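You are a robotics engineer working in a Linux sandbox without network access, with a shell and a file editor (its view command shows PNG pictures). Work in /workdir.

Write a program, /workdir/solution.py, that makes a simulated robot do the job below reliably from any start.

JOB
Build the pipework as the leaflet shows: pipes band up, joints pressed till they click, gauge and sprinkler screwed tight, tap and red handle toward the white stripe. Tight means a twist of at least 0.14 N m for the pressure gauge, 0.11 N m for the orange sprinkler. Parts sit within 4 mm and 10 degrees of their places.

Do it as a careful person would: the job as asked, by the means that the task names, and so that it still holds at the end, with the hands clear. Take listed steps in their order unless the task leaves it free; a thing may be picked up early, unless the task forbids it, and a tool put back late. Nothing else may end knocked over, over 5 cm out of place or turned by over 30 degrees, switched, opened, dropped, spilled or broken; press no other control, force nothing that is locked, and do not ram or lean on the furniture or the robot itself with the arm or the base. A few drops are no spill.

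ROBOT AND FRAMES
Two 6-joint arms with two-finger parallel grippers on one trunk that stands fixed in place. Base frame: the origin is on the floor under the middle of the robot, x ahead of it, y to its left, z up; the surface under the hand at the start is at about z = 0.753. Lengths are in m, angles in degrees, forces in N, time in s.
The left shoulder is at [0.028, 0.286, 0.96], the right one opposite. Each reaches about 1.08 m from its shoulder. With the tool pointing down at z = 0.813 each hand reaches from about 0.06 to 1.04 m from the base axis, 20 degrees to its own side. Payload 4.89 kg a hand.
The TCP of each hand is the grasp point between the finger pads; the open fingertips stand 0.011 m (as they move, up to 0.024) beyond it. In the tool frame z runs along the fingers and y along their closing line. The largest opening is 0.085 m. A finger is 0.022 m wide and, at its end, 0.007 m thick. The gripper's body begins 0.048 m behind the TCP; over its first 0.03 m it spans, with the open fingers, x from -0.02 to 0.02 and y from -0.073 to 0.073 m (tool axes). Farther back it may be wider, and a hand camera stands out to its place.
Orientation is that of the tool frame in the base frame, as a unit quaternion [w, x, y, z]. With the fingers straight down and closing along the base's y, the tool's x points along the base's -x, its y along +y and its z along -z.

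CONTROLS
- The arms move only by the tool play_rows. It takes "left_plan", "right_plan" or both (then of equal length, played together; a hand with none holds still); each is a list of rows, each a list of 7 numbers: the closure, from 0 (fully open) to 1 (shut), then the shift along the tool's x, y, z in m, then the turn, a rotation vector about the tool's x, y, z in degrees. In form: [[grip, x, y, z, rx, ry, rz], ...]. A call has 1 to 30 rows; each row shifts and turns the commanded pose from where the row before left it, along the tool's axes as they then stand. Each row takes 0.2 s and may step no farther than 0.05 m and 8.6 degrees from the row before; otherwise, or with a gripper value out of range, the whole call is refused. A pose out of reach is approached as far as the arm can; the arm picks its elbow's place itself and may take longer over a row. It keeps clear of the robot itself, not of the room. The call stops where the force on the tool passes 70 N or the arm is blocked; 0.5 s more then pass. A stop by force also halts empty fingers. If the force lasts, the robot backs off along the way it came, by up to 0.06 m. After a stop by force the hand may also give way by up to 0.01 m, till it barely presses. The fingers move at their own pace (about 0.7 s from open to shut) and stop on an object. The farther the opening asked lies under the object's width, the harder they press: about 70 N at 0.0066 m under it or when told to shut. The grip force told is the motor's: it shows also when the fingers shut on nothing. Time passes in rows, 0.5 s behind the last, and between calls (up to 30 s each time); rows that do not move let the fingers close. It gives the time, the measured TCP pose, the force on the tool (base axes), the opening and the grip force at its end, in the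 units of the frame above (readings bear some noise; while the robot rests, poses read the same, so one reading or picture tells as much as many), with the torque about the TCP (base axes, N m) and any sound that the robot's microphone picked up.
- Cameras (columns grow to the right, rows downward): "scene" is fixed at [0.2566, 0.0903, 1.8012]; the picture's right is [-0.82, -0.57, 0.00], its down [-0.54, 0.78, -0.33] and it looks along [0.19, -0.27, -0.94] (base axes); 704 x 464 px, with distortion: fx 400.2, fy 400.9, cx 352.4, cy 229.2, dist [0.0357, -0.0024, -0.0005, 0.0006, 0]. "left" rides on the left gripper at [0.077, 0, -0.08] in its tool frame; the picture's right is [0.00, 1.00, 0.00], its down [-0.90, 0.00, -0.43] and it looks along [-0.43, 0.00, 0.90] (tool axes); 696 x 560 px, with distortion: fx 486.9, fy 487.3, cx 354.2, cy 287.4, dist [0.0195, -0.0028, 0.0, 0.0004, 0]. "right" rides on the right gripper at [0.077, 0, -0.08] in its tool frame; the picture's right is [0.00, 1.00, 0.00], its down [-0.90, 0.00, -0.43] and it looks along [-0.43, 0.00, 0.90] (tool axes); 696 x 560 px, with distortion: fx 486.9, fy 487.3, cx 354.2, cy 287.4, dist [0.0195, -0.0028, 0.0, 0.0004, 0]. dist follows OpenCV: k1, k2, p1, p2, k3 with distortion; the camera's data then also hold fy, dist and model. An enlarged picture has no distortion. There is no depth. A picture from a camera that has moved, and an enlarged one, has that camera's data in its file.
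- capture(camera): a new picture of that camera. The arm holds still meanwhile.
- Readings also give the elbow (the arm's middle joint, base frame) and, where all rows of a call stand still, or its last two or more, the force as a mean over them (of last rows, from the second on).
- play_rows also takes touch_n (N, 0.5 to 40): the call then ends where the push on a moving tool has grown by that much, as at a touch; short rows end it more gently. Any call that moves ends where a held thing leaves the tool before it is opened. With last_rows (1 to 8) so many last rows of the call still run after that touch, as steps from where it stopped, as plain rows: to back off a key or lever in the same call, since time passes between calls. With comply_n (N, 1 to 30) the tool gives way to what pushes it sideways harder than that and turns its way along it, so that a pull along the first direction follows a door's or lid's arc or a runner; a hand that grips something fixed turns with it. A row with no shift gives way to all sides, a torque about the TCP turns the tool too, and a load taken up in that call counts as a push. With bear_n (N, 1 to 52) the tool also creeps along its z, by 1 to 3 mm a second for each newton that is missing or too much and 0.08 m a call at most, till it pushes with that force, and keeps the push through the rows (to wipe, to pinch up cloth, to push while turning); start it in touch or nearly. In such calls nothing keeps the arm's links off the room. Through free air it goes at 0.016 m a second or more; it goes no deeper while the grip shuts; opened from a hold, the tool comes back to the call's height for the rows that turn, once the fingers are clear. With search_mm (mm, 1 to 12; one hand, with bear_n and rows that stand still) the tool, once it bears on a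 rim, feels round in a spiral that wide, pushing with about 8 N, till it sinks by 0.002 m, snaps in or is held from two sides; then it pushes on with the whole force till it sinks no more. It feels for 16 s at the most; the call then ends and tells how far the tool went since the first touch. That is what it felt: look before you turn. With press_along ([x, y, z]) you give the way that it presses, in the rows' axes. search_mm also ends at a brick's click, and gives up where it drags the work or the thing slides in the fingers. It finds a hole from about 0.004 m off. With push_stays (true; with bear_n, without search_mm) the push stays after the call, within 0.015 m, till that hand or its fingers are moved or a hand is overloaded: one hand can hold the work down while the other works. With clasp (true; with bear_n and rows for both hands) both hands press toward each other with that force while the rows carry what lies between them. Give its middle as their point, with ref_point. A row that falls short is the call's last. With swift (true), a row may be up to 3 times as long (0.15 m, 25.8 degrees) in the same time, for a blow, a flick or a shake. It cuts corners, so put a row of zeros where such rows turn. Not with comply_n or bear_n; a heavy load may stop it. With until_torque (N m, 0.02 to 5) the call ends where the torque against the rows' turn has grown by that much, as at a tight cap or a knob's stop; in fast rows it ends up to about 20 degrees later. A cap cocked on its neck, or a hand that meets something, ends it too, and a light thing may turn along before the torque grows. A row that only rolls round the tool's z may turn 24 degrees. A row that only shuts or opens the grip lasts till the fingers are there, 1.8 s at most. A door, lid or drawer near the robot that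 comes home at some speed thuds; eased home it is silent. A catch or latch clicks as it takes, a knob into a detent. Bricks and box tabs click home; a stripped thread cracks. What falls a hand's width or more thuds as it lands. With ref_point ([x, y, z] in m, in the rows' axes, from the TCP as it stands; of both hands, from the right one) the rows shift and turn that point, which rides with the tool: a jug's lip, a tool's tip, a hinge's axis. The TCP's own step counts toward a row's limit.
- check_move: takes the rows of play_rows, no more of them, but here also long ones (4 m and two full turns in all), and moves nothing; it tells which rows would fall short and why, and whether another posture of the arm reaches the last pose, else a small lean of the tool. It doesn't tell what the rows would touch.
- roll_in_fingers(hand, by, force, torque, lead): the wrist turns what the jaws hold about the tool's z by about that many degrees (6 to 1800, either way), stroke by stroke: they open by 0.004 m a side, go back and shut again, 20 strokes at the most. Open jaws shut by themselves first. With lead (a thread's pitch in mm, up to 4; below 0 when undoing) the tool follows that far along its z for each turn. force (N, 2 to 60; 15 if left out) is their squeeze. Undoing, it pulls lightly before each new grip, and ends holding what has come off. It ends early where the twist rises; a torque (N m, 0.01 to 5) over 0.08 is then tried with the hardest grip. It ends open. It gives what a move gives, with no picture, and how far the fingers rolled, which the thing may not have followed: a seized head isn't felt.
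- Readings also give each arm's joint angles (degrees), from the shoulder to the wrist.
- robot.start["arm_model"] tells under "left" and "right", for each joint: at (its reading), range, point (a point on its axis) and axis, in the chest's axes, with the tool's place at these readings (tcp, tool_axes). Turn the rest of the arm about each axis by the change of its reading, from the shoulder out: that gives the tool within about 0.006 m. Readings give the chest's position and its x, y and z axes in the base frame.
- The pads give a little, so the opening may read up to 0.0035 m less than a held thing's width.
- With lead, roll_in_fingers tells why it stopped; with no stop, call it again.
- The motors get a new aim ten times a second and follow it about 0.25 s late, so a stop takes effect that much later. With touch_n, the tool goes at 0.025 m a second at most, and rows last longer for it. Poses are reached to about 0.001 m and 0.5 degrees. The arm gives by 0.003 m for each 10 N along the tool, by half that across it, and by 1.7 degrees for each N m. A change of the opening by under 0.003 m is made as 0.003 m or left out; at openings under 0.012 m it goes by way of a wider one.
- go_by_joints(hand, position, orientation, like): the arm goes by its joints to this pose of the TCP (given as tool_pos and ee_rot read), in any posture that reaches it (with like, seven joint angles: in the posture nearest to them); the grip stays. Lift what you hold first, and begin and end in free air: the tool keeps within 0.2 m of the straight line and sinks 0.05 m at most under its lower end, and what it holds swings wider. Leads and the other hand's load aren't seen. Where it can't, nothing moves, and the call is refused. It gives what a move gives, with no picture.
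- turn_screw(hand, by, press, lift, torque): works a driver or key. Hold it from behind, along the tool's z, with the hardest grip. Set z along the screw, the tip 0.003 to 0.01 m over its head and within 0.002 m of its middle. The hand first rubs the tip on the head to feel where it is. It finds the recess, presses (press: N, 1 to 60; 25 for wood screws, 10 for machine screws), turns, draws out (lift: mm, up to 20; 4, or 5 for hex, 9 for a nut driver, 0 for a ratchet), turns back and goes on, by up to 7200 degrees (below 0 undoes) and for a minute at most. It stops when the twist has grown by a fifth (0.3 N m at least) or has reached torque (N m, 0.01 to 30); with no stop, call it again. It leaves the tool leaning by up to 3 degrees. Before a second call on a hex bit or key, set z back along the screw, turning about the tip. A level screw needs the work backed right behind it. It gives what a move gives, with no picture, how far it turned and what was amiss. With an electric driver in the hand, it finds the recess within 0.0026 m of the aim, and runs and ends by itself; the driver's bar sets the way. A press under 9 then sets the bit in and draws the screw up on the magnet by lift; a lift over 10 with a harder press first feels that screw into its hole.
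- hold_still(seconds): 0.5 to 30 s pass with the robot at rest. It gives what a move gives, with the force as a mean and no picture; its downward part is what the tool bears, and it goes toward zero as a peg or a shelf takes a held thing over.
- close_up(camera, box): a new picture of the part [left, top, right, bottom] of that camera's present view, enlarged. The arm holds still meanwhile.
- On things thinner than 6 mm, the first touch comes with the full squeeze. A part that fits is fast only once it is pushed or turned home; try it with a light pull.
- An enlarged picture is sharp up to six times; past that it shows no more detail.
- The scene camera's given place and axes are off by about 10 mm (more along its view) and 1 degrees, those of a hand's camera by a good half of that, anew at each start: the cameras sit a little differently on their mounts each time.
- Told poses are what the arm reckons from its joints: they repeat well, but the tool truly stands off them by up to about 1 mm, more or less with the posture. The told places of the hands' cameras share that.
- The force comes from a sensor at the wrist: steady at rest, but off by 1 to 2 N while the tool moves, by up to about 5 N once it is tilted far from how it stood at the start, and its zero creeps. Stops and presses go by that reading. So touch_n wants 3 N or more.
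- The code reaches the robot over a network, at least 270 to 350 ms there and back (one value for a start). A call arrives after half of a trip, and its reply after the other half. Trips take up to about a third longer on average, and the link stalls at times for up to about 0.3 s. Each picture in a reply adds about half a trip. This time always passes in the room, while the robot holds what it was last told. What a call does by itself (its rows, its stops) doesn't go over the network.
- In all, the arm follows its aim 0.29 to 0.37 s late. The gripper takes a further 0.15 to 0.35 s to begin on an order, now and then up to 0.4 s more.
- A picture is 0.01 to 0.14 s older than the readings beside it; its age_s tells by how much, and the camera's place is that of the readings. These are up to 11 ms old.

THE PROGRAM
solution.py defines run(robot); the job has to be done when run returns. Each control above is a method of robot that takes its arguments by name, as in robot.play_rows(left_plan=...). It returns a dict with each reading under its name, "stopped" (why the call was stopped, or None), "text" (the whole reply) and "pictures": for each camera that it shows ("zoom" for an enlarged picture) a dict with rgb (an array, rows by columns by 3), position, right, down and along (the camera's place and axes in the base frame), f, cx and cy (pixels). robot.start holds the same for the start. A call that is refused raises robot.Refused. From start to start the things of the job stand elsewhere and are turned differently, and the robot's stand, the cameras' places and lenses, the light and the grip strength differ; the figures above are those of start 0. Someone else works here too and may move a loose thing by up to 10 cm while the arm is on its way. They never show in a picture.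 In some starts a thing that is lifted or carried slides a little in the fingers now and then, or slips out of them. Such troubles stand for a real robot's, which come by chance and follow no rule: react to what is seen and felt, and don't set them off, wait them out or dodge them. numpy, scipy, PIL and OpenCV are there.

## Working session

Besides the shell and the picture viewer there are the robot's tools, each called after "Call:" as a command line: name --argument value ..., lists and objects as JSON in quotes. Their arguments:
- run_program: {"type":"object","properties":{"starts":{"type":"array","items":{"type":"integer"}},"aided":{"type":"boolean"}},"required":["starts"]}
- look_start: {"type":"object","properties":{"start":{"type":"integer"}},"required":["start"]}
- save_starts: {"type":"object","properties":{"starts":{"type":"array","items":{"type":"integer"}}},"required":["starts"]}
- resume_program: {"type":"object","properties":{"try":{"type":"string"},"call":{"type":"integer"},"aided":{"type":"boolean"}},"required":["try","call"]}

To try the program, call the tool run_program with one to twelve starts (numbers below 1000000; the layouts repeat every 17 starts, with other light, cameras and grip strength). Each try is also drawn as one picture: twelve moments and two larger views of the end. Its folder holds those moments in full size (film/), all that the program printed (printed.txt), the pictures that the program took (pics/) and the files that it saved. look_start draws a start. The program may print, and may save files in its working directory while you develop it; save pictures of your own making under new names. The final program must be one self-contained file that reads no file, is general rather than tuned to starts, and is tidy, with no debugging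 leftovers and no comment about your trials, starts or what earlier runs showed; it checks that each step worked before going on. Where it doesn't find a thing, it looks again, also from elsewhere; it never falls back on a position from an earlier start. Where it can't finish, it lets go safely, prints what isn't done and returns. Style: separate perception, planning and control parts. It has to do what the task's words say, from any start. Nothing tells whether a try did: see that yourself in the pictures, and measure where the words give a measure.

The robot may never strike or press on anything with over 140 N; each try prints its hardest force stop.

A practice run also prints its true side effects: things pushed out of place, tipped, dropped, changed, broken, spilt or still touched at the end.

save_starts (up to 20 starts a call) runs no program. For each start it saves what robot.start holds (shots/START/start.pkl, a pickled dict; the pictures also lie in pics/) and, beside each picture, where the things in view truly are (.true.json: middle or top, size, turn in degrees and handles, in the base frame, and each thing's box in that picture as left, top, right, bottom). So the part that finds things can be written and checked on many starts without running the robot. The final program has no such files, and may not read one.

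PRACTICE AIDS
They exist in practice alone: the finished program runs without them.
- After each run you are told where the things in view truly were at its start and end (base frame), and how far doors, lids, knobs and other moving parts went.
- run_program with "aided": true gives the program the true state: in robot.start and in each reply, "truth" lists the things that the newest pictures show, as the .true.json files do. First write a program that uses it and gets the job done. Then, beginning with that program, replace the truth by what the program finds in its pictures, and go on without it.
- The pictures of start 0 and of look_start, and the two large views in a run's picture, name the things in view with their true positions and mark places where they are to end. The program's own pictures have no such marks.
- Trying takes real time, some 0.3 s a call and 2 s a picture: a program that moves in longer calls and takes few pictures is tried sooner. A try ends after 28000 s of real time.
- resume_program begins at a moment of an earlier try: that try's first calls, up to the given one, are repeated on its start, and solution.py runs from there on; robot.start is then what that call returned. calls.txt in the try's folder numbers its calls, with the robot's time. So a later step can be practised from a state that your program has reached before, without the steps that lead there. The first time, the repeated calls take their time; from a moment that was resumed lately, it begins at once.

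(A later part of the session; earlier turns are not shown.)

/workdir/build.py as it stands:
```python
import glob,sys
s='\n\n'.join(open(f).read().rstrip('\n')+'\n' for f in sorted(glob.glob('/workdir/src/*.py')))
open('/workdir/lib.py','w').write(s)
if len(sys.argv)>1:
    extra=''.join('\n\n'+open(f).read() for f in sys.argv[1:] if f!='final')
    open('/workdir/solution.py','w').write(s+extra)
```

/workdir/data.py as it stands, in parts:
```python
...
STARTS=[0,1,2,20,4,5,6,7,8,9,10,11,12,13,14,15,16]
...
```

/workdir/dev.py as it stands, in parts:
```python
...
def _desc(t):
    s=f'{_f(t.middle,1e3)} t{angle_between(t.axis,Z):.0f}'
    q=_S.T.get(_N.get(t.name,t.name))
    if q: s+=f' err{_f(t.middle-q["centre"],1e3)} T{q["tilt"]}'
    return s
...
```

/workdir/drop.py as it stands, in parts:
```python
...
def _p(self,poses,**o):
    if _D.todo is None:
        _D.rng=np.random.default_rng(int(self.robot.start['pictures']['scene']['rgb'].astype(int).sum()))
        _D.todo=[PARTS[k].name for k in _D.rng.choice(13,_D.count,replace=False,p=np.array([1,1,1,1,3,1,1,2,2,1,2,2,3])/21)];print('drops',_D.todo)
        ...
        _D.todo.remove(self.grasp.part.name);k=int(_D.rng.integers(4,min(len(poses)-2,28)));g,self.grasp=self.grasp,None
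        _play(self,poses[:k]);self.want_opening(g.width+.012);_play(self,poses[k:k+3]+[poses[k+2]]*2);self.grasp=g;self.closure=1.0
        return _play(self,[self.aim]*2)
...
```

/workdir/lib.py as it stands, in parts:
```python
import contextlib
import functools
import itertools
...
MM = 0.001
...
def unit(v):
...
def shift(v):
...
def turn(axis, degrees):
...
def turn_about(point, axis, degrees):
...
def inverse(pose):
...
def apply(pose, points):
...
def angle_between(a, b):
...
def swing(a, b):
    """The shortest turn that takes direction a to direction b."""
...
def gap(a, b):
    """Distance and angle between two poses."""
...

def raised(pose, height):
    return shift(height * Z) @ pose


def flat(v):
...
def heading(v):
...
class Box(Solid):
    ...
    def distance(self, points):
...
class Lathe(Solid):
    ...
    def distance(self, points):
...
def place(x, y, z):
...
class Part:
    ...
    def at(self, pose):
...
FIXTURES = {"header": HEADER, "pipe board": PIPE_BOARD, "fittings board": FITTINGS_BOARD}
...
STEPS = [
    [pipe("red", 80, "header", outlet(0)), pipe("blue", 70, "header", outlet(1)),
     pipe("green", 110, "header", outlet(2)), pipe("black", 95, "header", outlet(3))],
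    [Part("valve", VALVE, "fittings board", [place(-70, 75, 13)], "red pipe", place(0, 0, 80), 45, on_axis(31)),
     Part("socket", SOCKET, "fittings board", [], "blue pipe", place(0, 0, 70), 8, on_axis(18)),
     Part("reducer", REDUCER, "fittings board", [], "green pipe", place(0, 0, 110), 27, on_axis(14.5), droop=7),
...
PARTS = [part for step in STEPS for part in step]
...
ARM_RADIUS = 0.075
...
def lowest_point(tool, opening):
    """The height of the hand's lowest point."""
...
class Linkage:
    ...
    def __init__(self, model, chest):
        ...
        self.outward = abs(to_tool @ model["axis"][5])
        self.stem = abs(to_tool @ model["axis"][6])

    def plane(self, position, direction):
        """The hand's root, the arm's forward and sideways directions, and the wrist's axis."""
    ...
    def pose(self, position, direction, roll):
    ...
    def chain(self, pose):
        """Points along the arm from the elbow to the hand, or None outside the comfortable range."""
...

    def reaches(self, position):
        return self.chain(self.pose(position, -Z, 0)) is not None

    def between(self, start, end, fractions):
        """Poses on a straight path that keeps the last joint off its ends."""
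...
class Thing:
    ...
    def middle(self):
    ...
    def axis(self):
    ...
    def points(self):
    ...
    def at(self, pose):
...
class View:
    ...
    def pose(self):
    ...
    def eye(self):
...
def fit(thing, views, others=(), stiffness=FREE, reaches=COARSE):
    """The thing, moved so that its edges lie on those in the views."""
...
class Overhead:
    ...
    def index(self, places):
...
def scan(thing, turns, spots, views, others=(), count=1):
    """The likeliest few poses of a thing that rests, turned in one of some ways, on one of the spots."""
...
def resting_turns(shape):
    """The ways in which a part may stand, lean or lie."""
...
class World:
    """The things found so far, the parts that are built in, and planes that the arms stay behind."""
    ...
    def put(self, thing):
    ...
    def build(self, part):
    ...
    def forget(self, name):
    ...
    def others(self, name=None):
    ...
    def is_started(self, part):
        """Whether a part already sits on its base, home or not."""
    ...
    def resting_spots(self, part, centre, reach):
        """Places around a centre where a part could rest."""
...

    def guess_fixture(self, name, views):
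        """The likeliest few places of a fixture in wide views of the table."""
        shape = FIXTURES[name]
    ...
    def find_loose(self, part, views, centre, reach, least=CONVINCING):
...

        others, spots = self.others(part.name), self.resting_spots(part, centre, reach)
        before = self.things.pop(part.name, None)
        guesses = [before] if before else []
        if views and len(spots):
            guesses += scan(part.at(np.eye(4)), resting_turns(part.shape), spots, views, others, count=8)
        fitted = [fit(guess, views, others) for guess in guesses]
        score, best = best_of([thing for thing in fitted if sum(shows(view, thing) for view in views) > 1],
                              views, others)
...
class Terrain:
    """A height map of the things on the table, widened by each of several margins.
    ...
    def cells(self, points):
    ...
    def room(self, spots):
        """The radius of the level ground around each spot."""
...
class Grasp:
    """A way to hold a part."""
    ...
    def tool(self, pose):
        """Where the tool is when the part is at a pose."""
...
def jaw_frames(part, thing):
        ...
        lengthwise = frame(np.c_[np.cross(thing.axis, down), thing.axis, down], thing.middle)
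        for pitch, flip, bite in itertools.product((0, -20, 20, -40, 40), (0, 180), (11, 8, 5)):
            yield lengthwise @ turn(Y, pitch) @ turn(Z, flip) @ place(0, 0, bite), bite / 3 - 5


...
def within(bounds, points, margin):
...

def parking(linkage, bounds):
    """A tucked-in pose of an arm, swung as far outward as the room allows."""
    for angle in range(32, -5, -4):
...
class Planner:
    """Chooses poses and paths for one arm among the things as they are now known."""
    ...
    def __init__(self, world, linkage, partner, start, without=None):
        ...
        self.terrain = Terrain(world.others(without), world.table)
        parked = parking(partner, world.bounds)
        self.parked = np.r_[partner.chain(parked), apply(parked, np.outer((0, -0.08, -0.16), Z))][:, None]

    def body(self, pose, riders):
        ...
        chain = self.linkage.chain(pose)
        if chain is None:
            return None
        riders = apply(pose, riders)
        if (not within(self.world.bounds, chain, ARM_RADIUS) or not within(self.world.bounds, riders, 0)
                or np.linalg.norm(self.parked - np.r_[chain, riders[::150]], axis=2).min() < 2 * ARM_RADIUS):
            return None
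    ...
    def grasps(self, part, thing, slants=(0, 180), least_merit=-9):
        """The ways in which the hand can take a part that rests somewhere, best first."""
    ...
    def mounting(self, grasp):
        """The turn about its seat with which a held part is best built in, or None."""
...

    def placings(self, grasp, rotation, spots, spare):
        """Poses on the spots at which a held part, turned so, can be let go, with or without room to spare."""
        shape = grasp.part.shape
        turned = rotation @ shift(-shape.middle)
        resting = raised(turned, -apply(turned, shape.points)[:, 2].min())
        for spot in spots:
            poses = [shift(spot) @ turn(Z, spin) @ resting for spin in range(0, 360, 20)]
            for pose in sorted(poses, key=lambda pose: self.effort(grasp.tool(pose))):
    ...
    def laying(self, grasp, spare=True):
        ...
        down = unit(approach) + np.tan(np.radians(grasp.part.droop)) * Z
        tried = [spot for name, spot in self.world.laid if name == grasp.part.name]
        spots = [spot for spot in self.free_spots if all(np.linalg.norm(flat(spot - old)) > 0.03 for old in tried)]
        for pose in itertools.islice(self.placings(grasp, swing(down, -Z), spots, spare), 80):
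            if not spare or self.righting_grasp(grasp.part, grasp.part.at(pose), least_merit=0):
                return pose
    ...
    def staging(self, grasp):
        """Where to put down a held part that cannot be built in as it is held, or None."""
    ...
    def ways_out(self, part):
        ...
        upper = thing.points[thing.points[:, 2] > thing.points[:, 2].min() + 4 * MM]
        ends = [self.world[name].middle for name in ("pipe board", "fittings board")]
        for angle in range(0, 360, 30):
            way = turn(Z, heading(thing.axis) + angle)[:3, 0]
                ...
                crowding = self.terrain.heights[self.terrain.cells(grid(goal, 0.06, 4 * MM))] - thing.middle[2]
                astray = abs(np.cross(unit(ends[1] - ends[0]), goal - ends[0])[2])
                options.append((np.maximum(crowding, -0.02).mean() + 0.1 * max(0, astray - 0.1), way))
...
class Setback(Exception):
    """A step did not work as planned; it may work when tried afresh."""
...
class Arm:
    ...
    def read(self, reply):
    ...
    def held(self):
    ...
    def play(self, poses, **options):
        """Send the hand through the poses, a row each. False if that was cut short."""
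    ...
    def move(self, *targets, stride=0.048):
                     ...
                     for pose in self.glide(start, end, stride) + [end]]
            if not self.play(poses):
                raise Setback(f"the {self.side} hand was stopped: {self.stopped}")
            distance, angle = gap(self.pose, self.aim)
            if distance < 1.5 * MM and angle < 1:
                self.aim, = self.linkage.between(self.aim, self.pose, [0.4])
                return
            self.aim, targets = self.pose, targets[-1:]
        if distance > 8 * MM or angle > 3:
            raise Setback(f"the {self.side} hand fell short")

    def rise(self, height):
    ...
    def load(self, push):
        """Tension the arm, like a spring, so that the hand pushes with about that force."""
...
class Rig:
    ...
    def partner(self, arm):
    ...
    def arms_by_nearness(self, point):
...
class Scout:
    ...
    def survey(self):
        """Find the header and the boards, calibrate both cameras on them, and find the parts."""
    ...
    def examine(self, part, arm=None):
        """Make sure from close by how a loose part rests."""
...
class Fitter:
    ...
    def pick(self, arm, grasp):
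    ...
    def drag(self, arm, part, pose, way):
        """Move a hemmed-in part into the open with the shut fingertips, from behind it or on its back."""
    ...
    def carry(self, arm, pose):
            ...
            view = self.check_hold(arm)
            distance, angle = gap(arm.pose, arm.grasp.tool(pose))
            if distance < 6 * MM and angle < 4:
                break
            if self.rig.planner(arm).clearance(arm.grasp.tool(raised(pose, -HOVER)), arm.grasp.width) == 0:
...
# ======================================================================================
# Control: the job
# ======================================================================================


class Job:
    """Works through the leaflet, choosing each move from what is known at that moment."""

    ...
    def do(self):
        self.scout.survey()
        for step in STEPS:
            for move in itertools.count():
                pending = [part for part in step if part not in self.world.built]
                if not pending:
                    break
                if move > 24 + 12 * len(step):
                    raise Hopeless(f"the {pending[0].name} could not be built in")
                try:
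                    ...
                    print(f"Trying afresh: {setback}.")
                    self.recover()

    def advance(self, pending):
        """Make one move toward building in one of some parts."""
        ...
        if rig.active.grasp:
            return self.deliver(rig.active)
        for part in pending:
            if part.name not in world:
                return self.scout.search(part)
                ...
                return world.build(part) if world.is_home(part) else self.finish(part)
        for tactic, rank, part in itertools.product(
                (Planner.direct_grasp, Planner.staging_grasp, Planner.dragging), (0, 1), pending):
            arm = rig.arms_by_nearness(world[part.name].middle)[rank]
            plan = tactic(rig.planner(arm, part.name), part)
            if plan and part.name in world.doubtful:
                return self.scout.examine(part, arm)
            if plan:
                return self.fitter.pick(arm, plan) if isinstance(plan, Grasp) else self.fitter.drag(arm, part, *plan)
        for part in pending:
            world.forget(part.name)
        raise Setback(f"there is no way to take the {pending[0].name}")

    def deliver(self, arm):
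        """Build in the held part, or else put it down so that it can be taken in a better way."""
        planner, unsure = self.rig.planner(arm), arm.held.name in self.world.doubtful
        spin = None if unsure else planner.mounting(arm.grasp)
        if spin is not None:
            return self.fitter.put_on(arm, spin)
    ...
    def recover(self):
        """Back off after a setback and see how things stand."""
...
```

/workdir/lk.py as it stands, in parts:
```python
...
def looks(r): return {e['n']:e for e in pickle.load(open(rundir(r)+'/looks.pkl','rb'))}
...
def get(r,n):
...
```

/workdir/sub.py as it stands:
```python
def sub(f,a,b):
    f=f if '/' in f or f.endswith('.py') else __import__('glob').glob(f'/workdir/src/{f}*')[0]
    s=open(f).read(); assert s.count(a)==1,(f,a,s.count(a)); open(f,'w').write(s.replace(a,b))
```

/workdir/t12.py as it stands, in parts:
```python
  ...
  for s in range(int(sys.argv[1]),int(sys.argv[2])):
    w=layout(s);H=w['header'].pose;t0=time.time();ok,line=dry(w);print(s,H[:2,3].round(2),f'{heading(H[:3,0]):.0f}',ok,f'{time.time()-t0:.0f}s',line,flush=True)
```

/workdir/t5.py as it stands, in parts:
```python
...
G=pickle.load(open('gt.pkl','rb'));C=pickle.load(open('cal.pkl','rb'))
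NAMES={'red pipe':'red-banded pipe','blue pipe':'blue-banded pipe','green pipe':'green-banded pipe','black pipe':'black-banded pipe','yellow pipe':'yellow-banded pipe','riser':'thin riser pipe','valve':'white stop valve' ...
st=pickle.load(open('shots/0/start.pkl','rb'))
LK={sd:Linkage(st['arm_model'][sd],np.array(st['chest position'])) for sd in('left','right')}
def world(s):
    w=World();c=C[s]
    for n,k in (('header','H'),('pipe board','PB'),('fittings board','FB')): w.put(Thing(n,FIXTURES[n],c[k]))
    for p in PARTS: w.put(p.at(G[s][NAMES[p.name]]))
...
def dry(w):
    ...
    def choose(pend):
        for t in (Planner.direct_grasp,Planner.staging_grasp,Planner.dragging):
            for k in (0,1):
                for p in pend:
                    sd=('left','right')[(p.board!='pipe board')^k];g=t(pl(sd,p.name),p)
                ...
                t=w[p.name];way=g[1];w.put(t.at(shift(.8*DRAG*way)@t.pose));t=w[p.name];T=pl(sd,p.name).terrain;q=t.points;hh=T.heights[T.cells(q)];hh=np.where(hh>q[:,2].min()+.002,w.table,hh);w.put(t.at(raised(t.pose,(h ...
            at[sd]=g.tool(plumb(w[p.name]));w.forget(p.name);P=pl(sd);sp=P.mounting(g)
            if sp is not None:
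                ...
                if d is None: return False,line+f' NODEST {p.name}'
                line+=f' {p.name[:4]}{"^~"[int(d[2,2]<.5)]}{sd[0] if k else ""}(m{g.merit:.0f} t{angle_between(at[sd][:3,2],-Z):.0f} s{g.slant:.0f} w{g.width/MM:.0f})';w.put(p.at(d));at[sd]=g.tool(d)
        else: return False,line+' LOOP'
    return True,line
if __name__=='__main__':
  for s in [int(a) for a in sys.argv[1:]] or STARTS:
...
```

```bash
cd /workdir && export OMP_NUM_THREADS=1 && cat > st.py <<'E'
# world state of a logged run at call n:  w,e=state('024_start236',312)
from t5 import *
PN={p.name:p for p in PARTS}
def state(run,n):
    e=[x for x in pickle.load(open(f'/workdir/runs/{run}/looks.pkl','rb')) if x['n']<=n][-1];w=World()
    for k,P in e['things'].items(): w.put(Thing(k,FIXTURES.get(k) or PN[k].shape,P))
    w.built=[PN[k] for k in e['built']];w.bounds=e['bounds'];return w,e
def plan(w,sd,wo=None,at=None): return Planner(w,LK[sd],LK['left' if sd=='right' else 'right'],parking(LK[sd],w.bounds) if at is None else at,wo)
E
rm -f v/a.jpg; python3 lk.py 024_start236:308:raw 024_start236:312:raw; ls v/a.jpg; ls runs/024_start240/film | head -20; sed -n 231,232p runs/024_start240/calls.txt | cut -c1-600
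```

```text
v/a.jpg
00_0s.png
01_54s.png
02_133s.png
03_212s.png
04_336s.png
05_528s.png
06_822s.png
07_1017s.png
08_1257s.png
09_1550s.png
10_2018s.png
11_2418s.png
231 564.9 s play_rows
232 566.0 s play_rows
```

View /workdir/v/a.jpg

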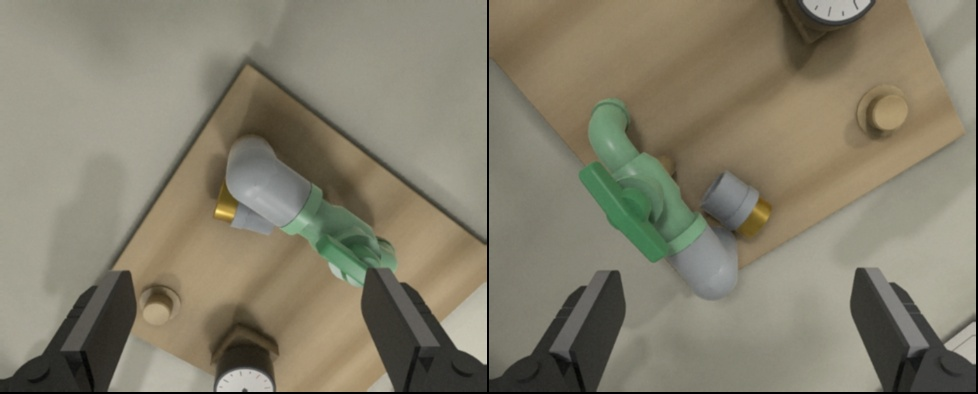

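```bash
cd /workdir && export OMP_NUM_THREADS=1 && cat > t13.py <<'E'
# Monte Carlo: a loose fitting displaced by 3..10 cm.  t13.py from to
import t5
from t5 import *
PN={p.name:p for p in PARTS};ALL=list(STEPS)
def case(seed):
    rng=np.random.default_rng(seed);w=world(STARTS[seed%17]);p=PN[rng.choice(['socket','socket','reducer','reducer','sprinkler','cap'])]
    step=[s for s in ALL if p in s][0]
    for q in PARTS[:PARTS.index(step[0])]: w.build(q)
    t0=w[p.name];w.forget(p.name);T=Terrain(w.others(),w.table)
    def ok(t):
        low=t.points[:,2]<t.points[:,2].min()+.001
        return all(o.distance(t.points[t.points[:,2]>t.points[:,2].min()+.002]).min()>0 for o in w.others()) and (T.heights[T.cells(t.points[low])]>t.points[low,2]-.003).all()
    for k in range(999):
        way=turn(Z,rng.uniform(0,360))[:3,0];t=t0.at(shift(way*rng.uniform(.03,.1))@turn_about(t0.middle,Z,rng.uniform(-40,40))@t0.pose)
        on=w['fittings board'].distance(np.r_[t.middle[:2],w.table+.005][None])[0]<0
        t=t.at(raised(t.pose,(w['fittings board'].pose[2,3]+.0105 if on else w.table)-t.points[:,2].min()))
        if ok(t): break
    if rng.uniform()<.6:
        for k in range(40):
            if ok(t.at(shift(way*MM)@t.pose)): t=t.at(shift(way*MM)@t.pose)
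    w.put(t);return w,p,step
if __name__=='__main__':
  a=[int(x) for x in sys.argv[1:]]
  for s in range(*a) if len(a)==2 else a:
    w,p,step=case(s);t5.STEPS=[step];t0=time.time();t=w[p.name];F=w['fittings board'].pose;ok,line=dry(w)
    print(s,p.name,(apply(inverse(F),t.middle)*1e3).round()[:2],f't{angle_between(t.axis,Z):.0f}',ok,f'{time.time()-t0:.0f}s',line,flush=True)
E
(timeout 560 python3 t13.py 0 100 > /tmp/t13a.txt 2>&1 &); timeout 560 python3 t13.py 100 200 > /tmp/t13b.txt 2>&1; cat /tmp/t13?.txt | wc -l; grep -hv True /tmp/t13?.txt | sed -E 's/\([^)]*\)//g' | cut -c1-200; grep -c DRAG /tmp/t13?.txt
```

```text
199
19 reducer [38. 16.] t95 False 2s  STUCK ['reducer']
25 reducer [38. 37.] t97 False 3s  sock~ sock^ STUCK ['reducer']
37 socket [47. 40.] t90 False 3s  redu~ redu^ STUCK ['socket']
61 reducer [254. -21.] t95 False 8s  sock^ DRAG reducer -86 DRAG reducer -26 DRAG reducer 4 DRAG reducer 34 DRAG reducer 4 DRAG reducer 4 DRAG reducer 94 DRAG reducer -86 DRAG reducer 94 DRAG reducer 
108 socket [43. 31.] t1 False 5s  redu~ redu^ STUCK ['socket']
127 reducer [43. 48.] t97 False 3s  sock~ sock^ STUCK ['reducer']
129 reducer [263. -18.] t95 False 7s  sock^ DRAG reducer -70 DRAG reducer -10 DRAG reducer 20 DRAG reducer 20 DRAG reducer -10 DRAG reducer 20 DRAG reducer 140 DRAG reducer 110 DRAG reducer -70 DRAG r
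172 reducer [40. 17.] t95 False 2s  STUCK ['reducer']
195 socket [52. 52.] t90 False 4s  redu~ redu^ STUCK ['socket']
/tmp/t13a.txt:5
/tmp/t13b.txt:5
```

```bash
cd /workdir && export OMP_NUM_THREADS=1 && cat > /tmp/a.py <<'E'
import sys;sys.path.insert(0,'/workdir')
from st import *
w,e=state('024_start240',239);print(e['n'],e['held'][0],e['w'])
g=Grasp(PN['reducer'],e['held'][1],e['w'],.043,0);P=plan(w,'right',at=e['tool'])
print(g.slant,lowest_point(g.tool(np.eye(4)),g.width),lowest_point(g.tool(np.eye(4)),g.opening))
pose=P.staging(g);T=g.tool(raised(pose,.12));print(T)
c=LK['right'].chain(T);print(c[[0,8,12,15]]);print(P.parked[[0,8,12,15,16],0],LK['left'].root);print(np.linalg.norm(P.parked-c,axis=2).min())
F=w['fittings board'].pose
print([(tuple((p[:2,3]).round(2).tolist()),round(heading(g.tool(p)[:3,2]))) for p in P.placings(g,np.eye(4),P.free_spots,True)])
print([(tuple((p[:2,3]).round(2).tolist()),round(heading(g.tool(p)[:3,2]))) for p in P.placings(g,np.eye(4),P.free_spots,False)][:20])
E
python3 /tmp/a.py
```

```text
239 reducer 0.0289
65.77139377146032 0.002239896155795191 0.002239896155795191
[[ 0.266 -0.762  0.59   0.374]
 [-0.313 -0.647 -0.695  0.184]
 [ 0.912  0.001 -0.41   0.898]
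 [ 0.     0.     0.     1.   ]]
[[ 0.188 -0.099  1.208]
 [ 0.324  0.241  1.069]
 [ 0.206  0.288  1.069]
 [ 0.232  0.352  0.997]]
[[-0.093  0.325  1.345]
 [ 0.229  0.526  1.442]
 [ 0.297  0.418  1.442]
 [ 0.382  0.471  1.442]
 [ 0.382  0.471  1.2  ]] [0.06 0.42 0.96]
0.269204298742912
[((0.39, 0.17), -50), ((0.39, 0.14), -50), ((0.39, 0.11), -70), ((0.39, 0.11), -50), ((0.4, 0.08), -50)]
[((0.38, 0.2), -50), ((0.38, 0.23), -50), ((0.39, 0.17), -50), ((0.39, 0.14), -70), ((0.39, 0.14), -50), ((0.39, 0.11), -70), ((0.39, 0.11), -50), ((0.61, 0.01), -90), ((0.6, -0.04), -90), ((0.62, -0.02), -90), ((0.4, 0.08), -70), ((0.4, 0.08), -50), ((0.63, -0.05), -90), ((0.57, -0.05), -110), ((0.63, -0.08), -90), ((0.6, -0.07), -90), ((0.46, -0.18), -30)]
```

View /workdir/runs/024_start240/film/07_1017s.png

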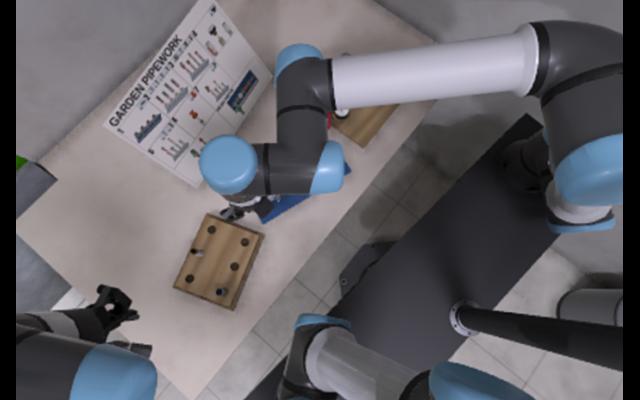

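```bash
cd /workdir && export OMP_NUM_THREADS=1 && cat > /tmp/e.py <<'E'
import sys;sys.path.insert(0,'/workdir')
from sub import sub
# --- partner's upper arm, missed poses
sub('25','''        self.stem = abs(to_tool @ model["axis"][6])
''','''        self.stem = abs(to_tool @ model["axis"][6])
        self.misses = []  # tool poses that the arm did not get to
''')
sub('25','''    def reaches(self, position):
''','''    def skeleton(self, pose):
        """Points along the whole arm, from the shoulder to the fingers."""
        chain, aside = self.chain(pose), self.plane(pose[:3, 3], pose[:3, 2])[2]
        return np.r_[np.linspace(self.root, chain[0], 7) + self.offset * aside, chain,
                     np.linspace(chain[-1], pose[:3, 3], 4)]

    def has_missed(self, pose):
        return any(np.less(gap(pose, miss), (0.08, 35)).all() for miss in self.misses)

    def reaches(self, position):
''')
sub('50','''        parked = parking(partner, world.bounds)
        self.parked = np.r_[partner.chain(parked), apply(parked, np.outer((0, -0.08, -0.16), Z))][:, None]
''','''        self.bounds = eased(world.bounds, world[without].points) if without in world else world.bounds
        self.parked = partner.skeleton(parking(partner, world.bounds))[:, None]
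''')
sub('50','''        if chain is None:
            return None
        riders = apply(pose, riders)
        if (not within(self.world.bounds, chain, ARM_RADIUS) or not within(self.world.bounds, riders, 0)
''','''        if chain is None or self.linkage.has_missed(pose):
            return None
        riders = apply(pose, riders)
        if (not within(self.bounds, chain, ARM_RADIUS) or not within(self.bounds, riders, 0)
''')
sub('50','''def parking(linkage, bounds):
''','''def eased(bounds, points):
    """The bounds, moved out as far as a thing that lies beyond them shows that there is room."""
    return [(point + max(0, ((points - point) @ normal).max()) * normal, normal) for point, normal in bounds]


def parking(linkage, bounds):
''')
sub('60','''            if not self.play(poses):
                raise Setback(f"the {self.side} hand was stopped: {self.stopped}")
            distance, angle = gap(self.pose, self.aim)
            if distance < 1.5 * MM and angle < 1:
                self.aim, = self.linkage.between(self.aim, self.pose, [0.4])
                return
            self.aim, targets = self.pose, targets[-1:]
        if distance > 8 * MM or angle > 3:
            raise Setback(f"the {self.side} hand fell short")
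''','''            if not self.play(poses):
                break
            if is_near(self.pose, self.aim, 1.5 * MM, 1):
                self.aim, = self.linkage.between(self.aim, self.pose, [0.4])
                return
            self.aim, targets = self.pose, targets[-1:]
        if self.stopped or not is_near(self.pose, targets[-1], 8 * MM, 3):
            self.linkage.misses.append(targets[-1])
            raise Setback(f"the {self.side} hand {'was stopped' if self.stopped else 'fell short'}")
''')
sub('25','''np.less(gap(pose, miss), (0.08, 35)).all()''','''is_near(pose, miss, 0.08, 35)''')
sub('10','''def raised(pose, height):
''','''def is_near(a, b, distance, angle):
    return bool(np.less(gap(a, b), (distance, angle)).all())


def raised(pose, height):
''')
sub('70','''            distance, angle = gap(arm.pose, arm.grasp.tool(pose))
            if distance < 6 * MM and angle < 4:
''','''            if is_near(arm.pose, arm.grasp.tool(pose), 6 * MM, 4):
''')
# --- lengthwise grasps off the middle
sub('50','''        for pitch, flip, bite in itertools.product((0, -20, 20, -40, 40), (0, 180), (11, 8, 5)):
            yield lengthwise @ turn(Y, pitch) @ turn(Z, flip) @ place(0, 0, bite), bite / 3 - 5
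''','''        for pitch, flip, bite, aside in itertools.product((0, -20, 20, -40, 40), (0, 180), (11, 8, 5), (0, -5, 5)):
            yield lengthwise @ turn(Y, pitch) @ turn(Z, flip) @ place(aside, 0, bite), bite / 3 - 5 - 0.8 * abs(aside)
''')
# --- spots used before come last
sub('50','''    def placings(self, grasp, rotation, spots, spare):
        """Poses on the spots at which a held part, turned so, can be let go, with or without room to spare."""
        shape = grasp.part.shape
''','''    def placings(self, grasp, rotation, spots, spare):
        """Poses at which a held part, turned so, can be let go, with or without room to spare.
        Spots where it has been put down before come last."""
        shape, used = grasp.part.shape, [spot for name, spot in self.world.laid if name == grasp.part.name]
''')
sub('50','''        for spot in spots:
            poses = [shift''','''        for spot in sorted(spots, key=lambda spot: sum(np.linalg.norm(flat(spot - old)) < 0.03 for old in used)):
            poses = [shift''')
sub('50','''        tried = [spot for name, spot in self.world.laid if name == grasp.part.name]
        spots = [spot for spot in self.free_spots if all(np.linalg.norm(flat(spot - old)) > 0.03 for old in tried)]
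        for pose in itertools.islice(self.placings(grasp, swing(down, -Z), spots, spare), 80):
''','''        for pose in itertools.islice(self.placings(grasp, swing(down, -Z), self.free_spots, spare), 80):
''')
# --- drag toward the boards
sub('50','''        ends = [self.world[name].middle for name in ("pipe board", "fittings board")]
''','''        row = np.linspace(self.world["pipe board"].middle, self.world["fittings board"].middle, 30)
''')
sub('50','''abs(np.cross(unit(ends[1] - ends[0]), goal - ends[0])[2])''','''np.linalg.norm(flat(goal - row), axis=1).min()''')
# --- no finds inside other things
sub('40','''        others, spots = self.others(part.name), self.resting_spots(part, centre, reach)
        before = self.things.pop(part.name, None)
        guesses = [before] if before else []
        if views and len(spots):
            guesses += scan(part.at(np.eye(4)), resting_turns(part.shape), spots, views, others, count=8)
        fitted = [fit(guess, views, others) for guess in guesses]
''','''        others, spots = self.others(part.name), self.resting_spots(part, centre, reach)
        before = self.things.pop(part.name, None)
        fitted = [fit(before, views, others)] if before else []
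        if views and len(spots):
            guesses = scan(part.at(np.eye(4)), resting_turns(part.shape), spots, views, others, count=8)
            fitted += filter(self.has_room, (fit(guess, views, others) for guess in guesses))
''')
sub('40','''    def guess_fixture(self, name, views):
''','''    def has_room(self, thing):
        """Whether a thing could be at its place without running through another."""
        upper = thing.points[thing.points[:, 2] > thing.points[:, 2].min() + 4 * MM]
        return all((other.distance(upper) < MM).mean() < 0.15 for other in self.others(thing.name))

    def neighbours(self, parts):
        """The other loose parts that are close to one of these, the closest first."""
        def distance(other):
            return min(self[other.name].distance(self[part.name].points).min() for part in parts)
        loose = [other for other in PARTS if other.name in self and other not in self.built + parts]
        return sorted((other for other in loose if distance(other) < 0.06), key=distance)

    def guess_fixture(self, name, views):
''')
# --- clear neighbours away, give up on a setback that keeps coming back
sub('70','''            return self.deliver(rig.active)
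''','''            return self.deliver(rig.active, pending)
''')
sub('70','''        for tactic, rank, part in itertools.product(
                (Planner.direct_grasp, Planner.staging_grasp, Planner.dragging), (0, 1), pending):
            arm = rig.arms_by_nearness(world[part.name].middle)[rank]
            plan = tactic(rig.planner(arm, part.name), part)
            if plan and part.name in world.doubtful:
                return self.scout.examine(part, arm)
            if plan:
                return self.fitter.pick(arm, plan) if isinstance(plan, Grasp) else self.fitter.drag(arm, part, *plan)
        for part in pending:
            world.forget(part.name)
        raise Setback(f"there is no way to take the {pending[0].name}")

    def deliver(self, arm):
        """Build in the held part, or else put it down so that it can be taken in a better way."""
        planner, unsure = self.rig.planner(arm), arm.held.name in self.world.doubtful
        spin = None if unsure else planner.mounting(arm.grasp)
''','''        arm, part, plan = self.choose(pending)
        if part.name in world.doubtful:
            return self.scout.examine(part, arm)
        return self.fitter.pick(arm, plan) if isinstance(plan, Grasp) else self.fitter.drag(arm, part, *plan)

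    def choose(self, pending):
        """An arm, a part and a plan: to build it in, else to turn it over, to drag it free, or to make room."""
        world, rig = self.world, self.rig
        for tactic, parts in ((Planner.direct_grasp, pending), (Planner.staging_grasp, pending),
                              (Planner.dragging, pending), (Planner.staging_grasp, world.neighbours(pending))):
            for rank, part in itertools.product((0, 1), parts):
                arm = rig.arms_by_nearness(world[part.name].middle)[rank]
                plan = tactic(rig.planner(arm, part.name), part)
                if plan:
                    return arm, part, plan
        for part in pending:
            world.forget(part.name)
        for arm in (rig.left, rig.right):
            arm.linkage.misses.clear()
        raise Setback(f"there is no way to take the {pending[0].name}")

    def deliver(self, arm, pending):
        """Build in the held part if it is due, or else put it down where and how it is handy."""
        planner, unsure = self.rig.planner(arm), arm.held.name in self.world.doubtful
        spin = planner.mounting(arm.grasp) if arm.grasp.part in pending and not unsure else None
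''')
sub('70','''        self.scout.survey()
        for step in STEPS:
''','''        self.scout.survey()
        setbacks = collections.Counter()
        for step in STEPS:
''')
sub('70','''                if move > 24 + 12 * len(step):
''','''                if move > 24 + 12 * len(step) or max(setbacks.values(), default=0) > PATIENCE:
''')
sub('70','''                    self.recover()

''','''                    setbacks[str(setback)] += 1
                    self.recover()

''')
sub('70','''# Control: the job
# ======================================================================================

''','''# Control: the job
# ======================================================================================

PATIENCE = 7  # how often the same setback is put up with

''')
sub('10','import contextlib\n','import collections\nimport contextlib\n')
s=open('/workdir/t5.py').read()
s=s.replace('''        for t in (Planner.direct_grasp,Planner.staging_grasp,Planner.dragging):
            for k in (0,1):
                for p in pend:''','''        for t,ps in ((Planner.direct_grasp,pend),(Planner.staging_grasp,pend),(Planner.dragging,pend),(Planner.staging_grasp,w.neighbours(pend))):
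            for k in (0,1):
                for p in ps:''').replace('sp=P.mounting(g)','sp=P.mounting(g) if p in pend else None').replace('w.put(p.at(d));','w.put(p.at(d));w.laid.append((p.name,w[p.name].middle));')
open('/workdir/t5.py','w').write(s)
E
python3 /tmp/e.py && python3 build.py dev.py && python3 smoke.py | tail -2; timeout 500 python3 t13.py 19 25 37 61 108 127 129 172 195 | cut -c1-260; for r in 232 239; do grep -h 'find_.*black pipe True' runs/024_start$r/log.txt | sed -n '2,5p' | cut -c1-120; done
```

```text
19 reducer [38. 16.] t95 True 4s  tap^(m6 t0 s0 w29) redu~(m4 t5 s90 w44) redu^(m6 t35 s62 w29)
25 reducer [38. 37.] t97 True 6s  sock~(m6 t20 s70 w30) sock^(m5 t30 s60 w30) tap^(m5 t0 s0 w29) redu~(m-1 t21 s90 w44) redu^(m4 t35 s62 w29)
37 socket [47. 40.] t90 True 7s  redu~(m6 t0 s95 w29) redu^(m6 t35 s62 w29) tap^(m5 t0 s0 w29) DRAG socket -65 sock~(m2 t0 s90 w38) sock^(m4 t30 s60 w30)
61 reducer [254. -21.] t95 True 5s  sock^(m4 t30 s61 w30) DRAG reducer 94 redu~(m7 t20 s115 w29) redu^(m6 t35 s62 w29)
108 socket [43. 31.] t1 True 6s  redu~(m7 t0 s97 w29) redu^(m6 t35 s62 w29) tap^(m5 t0 s0 w29)
127 reducer [43. 48.] t97 True 7s  sock~(m6 t20 s70 w30) sock^(m5 t30 s60 w30) tap^(m5 t0 s0 w29) DRAG reducer 21 redu~(m6 t0 s97 w29) redu~(m7 t0 s97 w29) redu^(m6 t35 s62 w29)
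129 reducer [263. -18.] t95 True 5s  sock^(m4 t30 s61 w30) DRAG reducer 110 redu~(m7 t20 s115 w29) redu^(m6 t35 s62 w29)
172 reducer [40. 17.] t95 True 4s  tap^(m6 t0 s0 w29) redu~(m3 t5 s90 w44) redu^(m5 t35 s62 w29)
195 socket [52. 52.] t90 True 8s  redu~(m2 t21 s90 w44) redu^(m4 t35 s62 w29) tap^(m3 t0 s0 w29) DRAG socket 18 sock~(m4 t0 s90 w38) sock^(m5 t30 s60 w30)
122   262   find_loose black pipe True 0.32 [654.3 134.9 760.2] t88 err[415.3 -124.1 746.2] T90
129   278   find_loose black pipe True 0.31 [652.9 135.1 761.7] t89 err[413.9 -123.9 747.7] T90
136   294   find_loose black pipe True 0.45 [635.5 96.3 776.4] t87 err[396.5 -162.7 762.4] T90
143   311   find_loose black pipe True 0.31 [652.5 135.3 762.2] t88 err[413.5 -123.7 748.2] T90
112   257   find_loose black pipe True 0.25 [588.0 283.5 745.7] t90 err[759.0 40.5 737.7] T90
118   274   find_loose black pipe True 0.28 [588.2 284.4 745.2] t90 err[759.2 41.4 737.2] T90
160   371   find_loose black pipe True 0.43 [667.2 34.2 770.3] t83 err[838.2 -208.8 762.3] T90
173   409   find_loose black pipe True 0.47 [671.8 31.8 773.0] t87 err[842.8 -211.2 765.0] T90limit reached, no crash
```

```bash
cd /workdir && export OMP_NUM_THREADS=1 && cat > /tmp/e.py <<'E'
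import sys;sys.path.insert(0,'/workdir')
from sub import sub
sub('40','''        """Whether a thing could be at its place without running through another."""
        upper = thing.points[thing.points[:, 2] > thing.points[:, 2].min() + 4 * MM]
        return all((other.distance(upper) < MM).mean() < 0.15 for other in self.others(thing.name))
''','''        """Whether a thing could be at its place without running through the table or another thing."""
        return thing.points[:, 2].min() > self.table - 7 * MM and all(
            (other.distance(thing.upper_points) < MM).mean() < 0.15 for other in self.others(thing.name))
''')
sub('30','''    def at(self, pose):
''','''    @property
    def upper_points(self):
        """The points that are clear of what the thing rests on."""
        points = self.points
        return points[points[:, 2] > points[:, 2].min() + 4 * MM]

    def at(self, pose):
''')
sub('50','''        upper = thing.points[thing.points[:, 2] > thing.points[:, 2].min() + 4 * MM]
''','')
sub('50','''[upper + share''','''[thing.upper_points + share''')
E
python3 /tmp/e.py; sed -i 's/\[poses\[k+2\]\]\*2/[poses[k+2]]*8/' drop.py; python3 build.py dev.py drop.py && python3 smoke.py | tail -1
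cat > /tmp/a.py <<'E'
import sys;sys.path.insert(0,'/workdir')
from st import *
# has_room must accept every correctly found loose part in the logs
import collections;bad=collections.Counter();n=0
for d in sorted(glob.glob('/workdir/runs/02[234]_*')):
    seen=set()
    for e in pickle.load(open(d+'/looks.pkl','rb')):
        if 'fittings board' not in e['things']: continue
        w=World()
        for k,P in e['things'].items(): w.put(Thing(k,FIXTURES.get(k) or PN[k].shape,P))
        for k in e['things']:
            q=e['T'].get(NAMES.get(k));key=(k,w[k].pose.tobytes())
            if k in e['built'] or not q or key in seen or np.linalg.norm(w[k].middle-q['centre'])>.008: continue
            seen.add(key);p=PN[k]
            if any(gap(w[p.board].pose@h,w[k].pose)[0]<.008 for h in p.holders) or (p.base in w and w.is_started(p)): continue
            n+=1
            if not w.has_room(w[k]): bad[d[-3:],k]+=1
print(n,bad)
for r,n,k in (('024_start236',312,'socket'),('024_start238',440,'gauge')):
    for m in range(n,n+12):
        w,e=state(r,m)
        if k in w: break
    else:
        q=e['T'][NAMES[k]];print('not in world',q);continue
    print(r,[(sd,t.__name__,bool(t(plan(w,sd,k),PN[k]))) for sd in LK for t in (Planner.staging_grasp,Planner.dragging)])
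E
python3 /tmp/a.py; grep -n 'gauge' runs/024_start238/log.txt | grep -i 'find_loose\|examine' | head -4
```

```text
Trying afresh: it is not clear how the red pipe sits in the fingers.
580 Counter({('234', 'valve'): 1, ('240', 'valve'): 1})
024_start236 [('left', 'staging_grasp', False), ('left', 'dragging', False), ('right', 'staging_grasp', False), ('right', 'dragging', False)]
not in world {'name': 'pressure gauge', 'centre': [0.819, -0.327, 0.775], 'size': [0.045, 0.044, 0.039], 'yaw': -172.0, 'tilt': 90, 'foot_top_z': [0.749, 0.802]}
321:262   578   find_loose gauge True 0.36 [819.0 -326.5 776.6] t87 err[-0.0 0.5 1.6] T90
335:275   612   find_loose gauge True 0.30 [819.3 -327.0 773.9] t91 err[0.3 0.0 -1.1] T90
336:275   612 examine gauge
341:281   626   find_loose gauge True 0.41 [819.6 -327.2 774.6] t91 err[0.6 -0.2 -0.4] T90limit reached, no crash
```

```bash
cd /workdir && export OMP_NUM_THREADS=1 && cat > /tmp/a.py <<'E'
import sys;sys.path.insert(0,'/workdir')
import t5
from st import *
for r,n,k in (('024_start236',312,'socket'),('024_start238',281,'gauge')):
    w,e=state(r,n);t=w[k];F=w['fittings board'].pose
    print(r,(apply(inverse(F),t.middle)*1e3).round(),t.axis@F[:3,:3],[(sd,len(plan(w,sd,k).grasps(PN[k],t))) for sd in LK])
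    t5.STEPS=[[PN[k]]];print(dry(w))
w,e=state('024_start240',239);g=Grasp(PN['reducer'],e['held'][1],e['w'],.043,0);P=plan(w,'right',at=e['tool']);print(P.staging(g)[:3,3])
E
python3 /tmp/a.py
```

```text
024_start236 [39. 71. 27.] [-0.309  0.951 -0.002] [('left', 0), ('right', 0)]
(True, ' tap^(m-5 t14 s14 w33) sock~(m3 t0 s90 w38) sock^(m6 t30 s60 w30)')
024_start238 [-126.  237.   22.] [ 0.984  0.175 -0.019] [('left', 0), ('right', 44)]
(True, ' gaug~(m6 t1 s90 w39) gaug^(m7 t30 s60 w45)')
[0.39  0.142 0.756]
```

```bash
cd /workdir && export OMP_NUM_THREADS=1 && cat > /tmp/a.py <<'E'
import sys;sys.path.insert(0,'/workdir')
from st import *
w,e=state('024_start240',239);g=Grasp(PN['reducer'],e['held'][1],e['w'],.043,0);P=plan(w,'right',at=e['tool']);T=g.tool(P.staging(g))
for pos in ([.3785,.1515,.935],[.373,.190,.864],T[:3,3].copy()):
    T[:3,3]=pos;c=LK['right'].chain(T);D=np.linalg.norm(P.parked-c,axis=2);i,j=np.unravel_index(D.argmin(),D.shape);print(D.min(),i,j,c[j],P.parked[i,0], c[:,0].min())
E
python3 /tmp/a.py; grep -h 'OUT OF' runs/02[0-4]_*/log.txt | awk '{print $4,$6,$7,$8}' | sed -E 's/\.[0-9]//g' | sort | uniq -c | sort -rn | head -8;  grep -l 'OUT OF' runs/02[0-4]_*/log.txt
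```

```text
0.19534653711222102 0 15 [0.302 0.358 1.034] [0.127 0.312 0.96 ] 0.22056722367444292
0.17460330010737116 0 12 [0.274 0.348 1.048] [0.127 0.312 0.96 ] 0.22703505996246764
0.15536074151326698 0 12 [0.283 0.315 0.961] [0.127 0.312 0.96 ] 0.23596081427776777
     66 r [383 190 871]
     15 r [383 191 871]
     10 r [383 190 870]
      5 r [382 191 871]
      5 r [382 190 871]
      3 r [383 190 872]
      3 r [373 210 871]
      2 r [384 191 871]
runs/020_start186/log.txt
runs/021_start193/log.txt
runs/021_start200/log.txt
runs/022_start210/log.txt
runs/023_start227/log.txt
runs/023_start237/log.txt
runs/024_start240/log.txt
runs/024_start244/log.txt
```

```bash
cd /workdir && export OMP_NUM_THREADS=1 && cat > /tmp/e.py <<'E'
import sys;sys.path.insert(0,'/workdir')
from sub import sub
sub('50','''                or np.linalg.norm(self.parked - np.r_''','''                or np.linalg.norm(self.partner.root - chain, axis=1).min() < 4 * ARM_RADIUS
                or np.linalg.norm(self.parked - np.r_''')
E
python3 /tmp/e.py; python3 build.py dev.py drop.py && python3 smoke.py | tail -1; for r in 020_start186 021_start200 022_start210 023_start227 023_start237; do grep -A1 'OUT OF' runs/$r/log.txt | head -2 | sed -E 's/ +/ /g' | cut -c1-110 | paste - -; done
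cat > /tmp/a.py <<'E'
import sys;sys.path.insert(0,'/workdir')
from st import *
w,e=state('024_start240',239);g=Grasp(PN['reducer'],e['held'][1],e['w'],.043,0);P=plan(w,'right',at=e['tool']);print(P.staging(g)[:3,3])
E
python3 /tmp/a.py; (timeout 500 python3 t12.py 120 170 > /tmp/t12a.txt 2>&1 &); timeout 500 python3 t5.py | awk '{printf "%s:%s:%s ", $1,$2,$NF}'; sleep 150; wc -l /tmp/t12a.txt; grep -v True /tmp/t12a.txt | cut -c1-200
```

```text
Trying afresh: it is not clear how the red pipe sits in the fingers.
380 957 . l 30 [685.5 -221.7 1051.1] j6 49 w43.6 F [-0 1 1] T [-0.17 -0.07 -0.02] OUT OF REACH 	381 959 . l 7 [693.7 -237.2 874.5] j6 49 w43.6 F [1 1 0] T [-0.13 0.04 -0.01] 
327 772 . l 26 [698.4 -125.8 1034.0] j6 123 w30.1 F [0 0 0] T [-0.04 0.10 0.02] OUT OF REACH 	328 774 . l 5 [701.1 -158.5 889.6] j6 135 w30.1 F [0 0 1] T [-0.08 0.08 0.04] 
 94 212 . l 22 [786.4 -145.6 1019.7] j6 128 w22.1 F [-0 -0 -1] T [0.17 -0.07 0.03] OUT OF REACH 	 95 214 . l 3 [791.4 -154.8 930.8] j6 129 w22.1 F [0 -0 -0] T [0.21 0.04 0.02] 
 91 212 . l 22 [788.0 -144.9 1018.9] j6 129 w22.0 F [0 1 -0] T [-0.12 -0.03 0.01] OUT OF REACH 	 92 213 . l 3 [792.4 -153.6 928.3] j6 129 w22.0 F [0 0 -0] T [-0.01 -0.01 0.03] 
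384 1023 . l 30 [688.6 -218.3 1053.8] j6 48 w43.2 F [2 0 -1] T [0.10 0.33 -0.02] OUT OF REACH 	385 1025 . l 7 [694.5 -238.6 873.4] j6 50 w43.2 F [1 -1 -2] T [0.22 0.14 0.01] 
[0.606 0.006 0.756]
0:True:6.0s 1:True:5.1s 2:True:3.1s 20:True:5.1s 4:True:3.5s 5:True:8.3s 6:True:5.4s 7:True:3.1s 8:True:6.9s 9:True:6.8s 10:True:5.9s 11:True:4.5s 12:True:7.7s 13:True:3.9s 14:True:6.5s 15:True:6.8s 16:True:5.0s 42 /tmp/t12a.txtlimit reached, no crash
```

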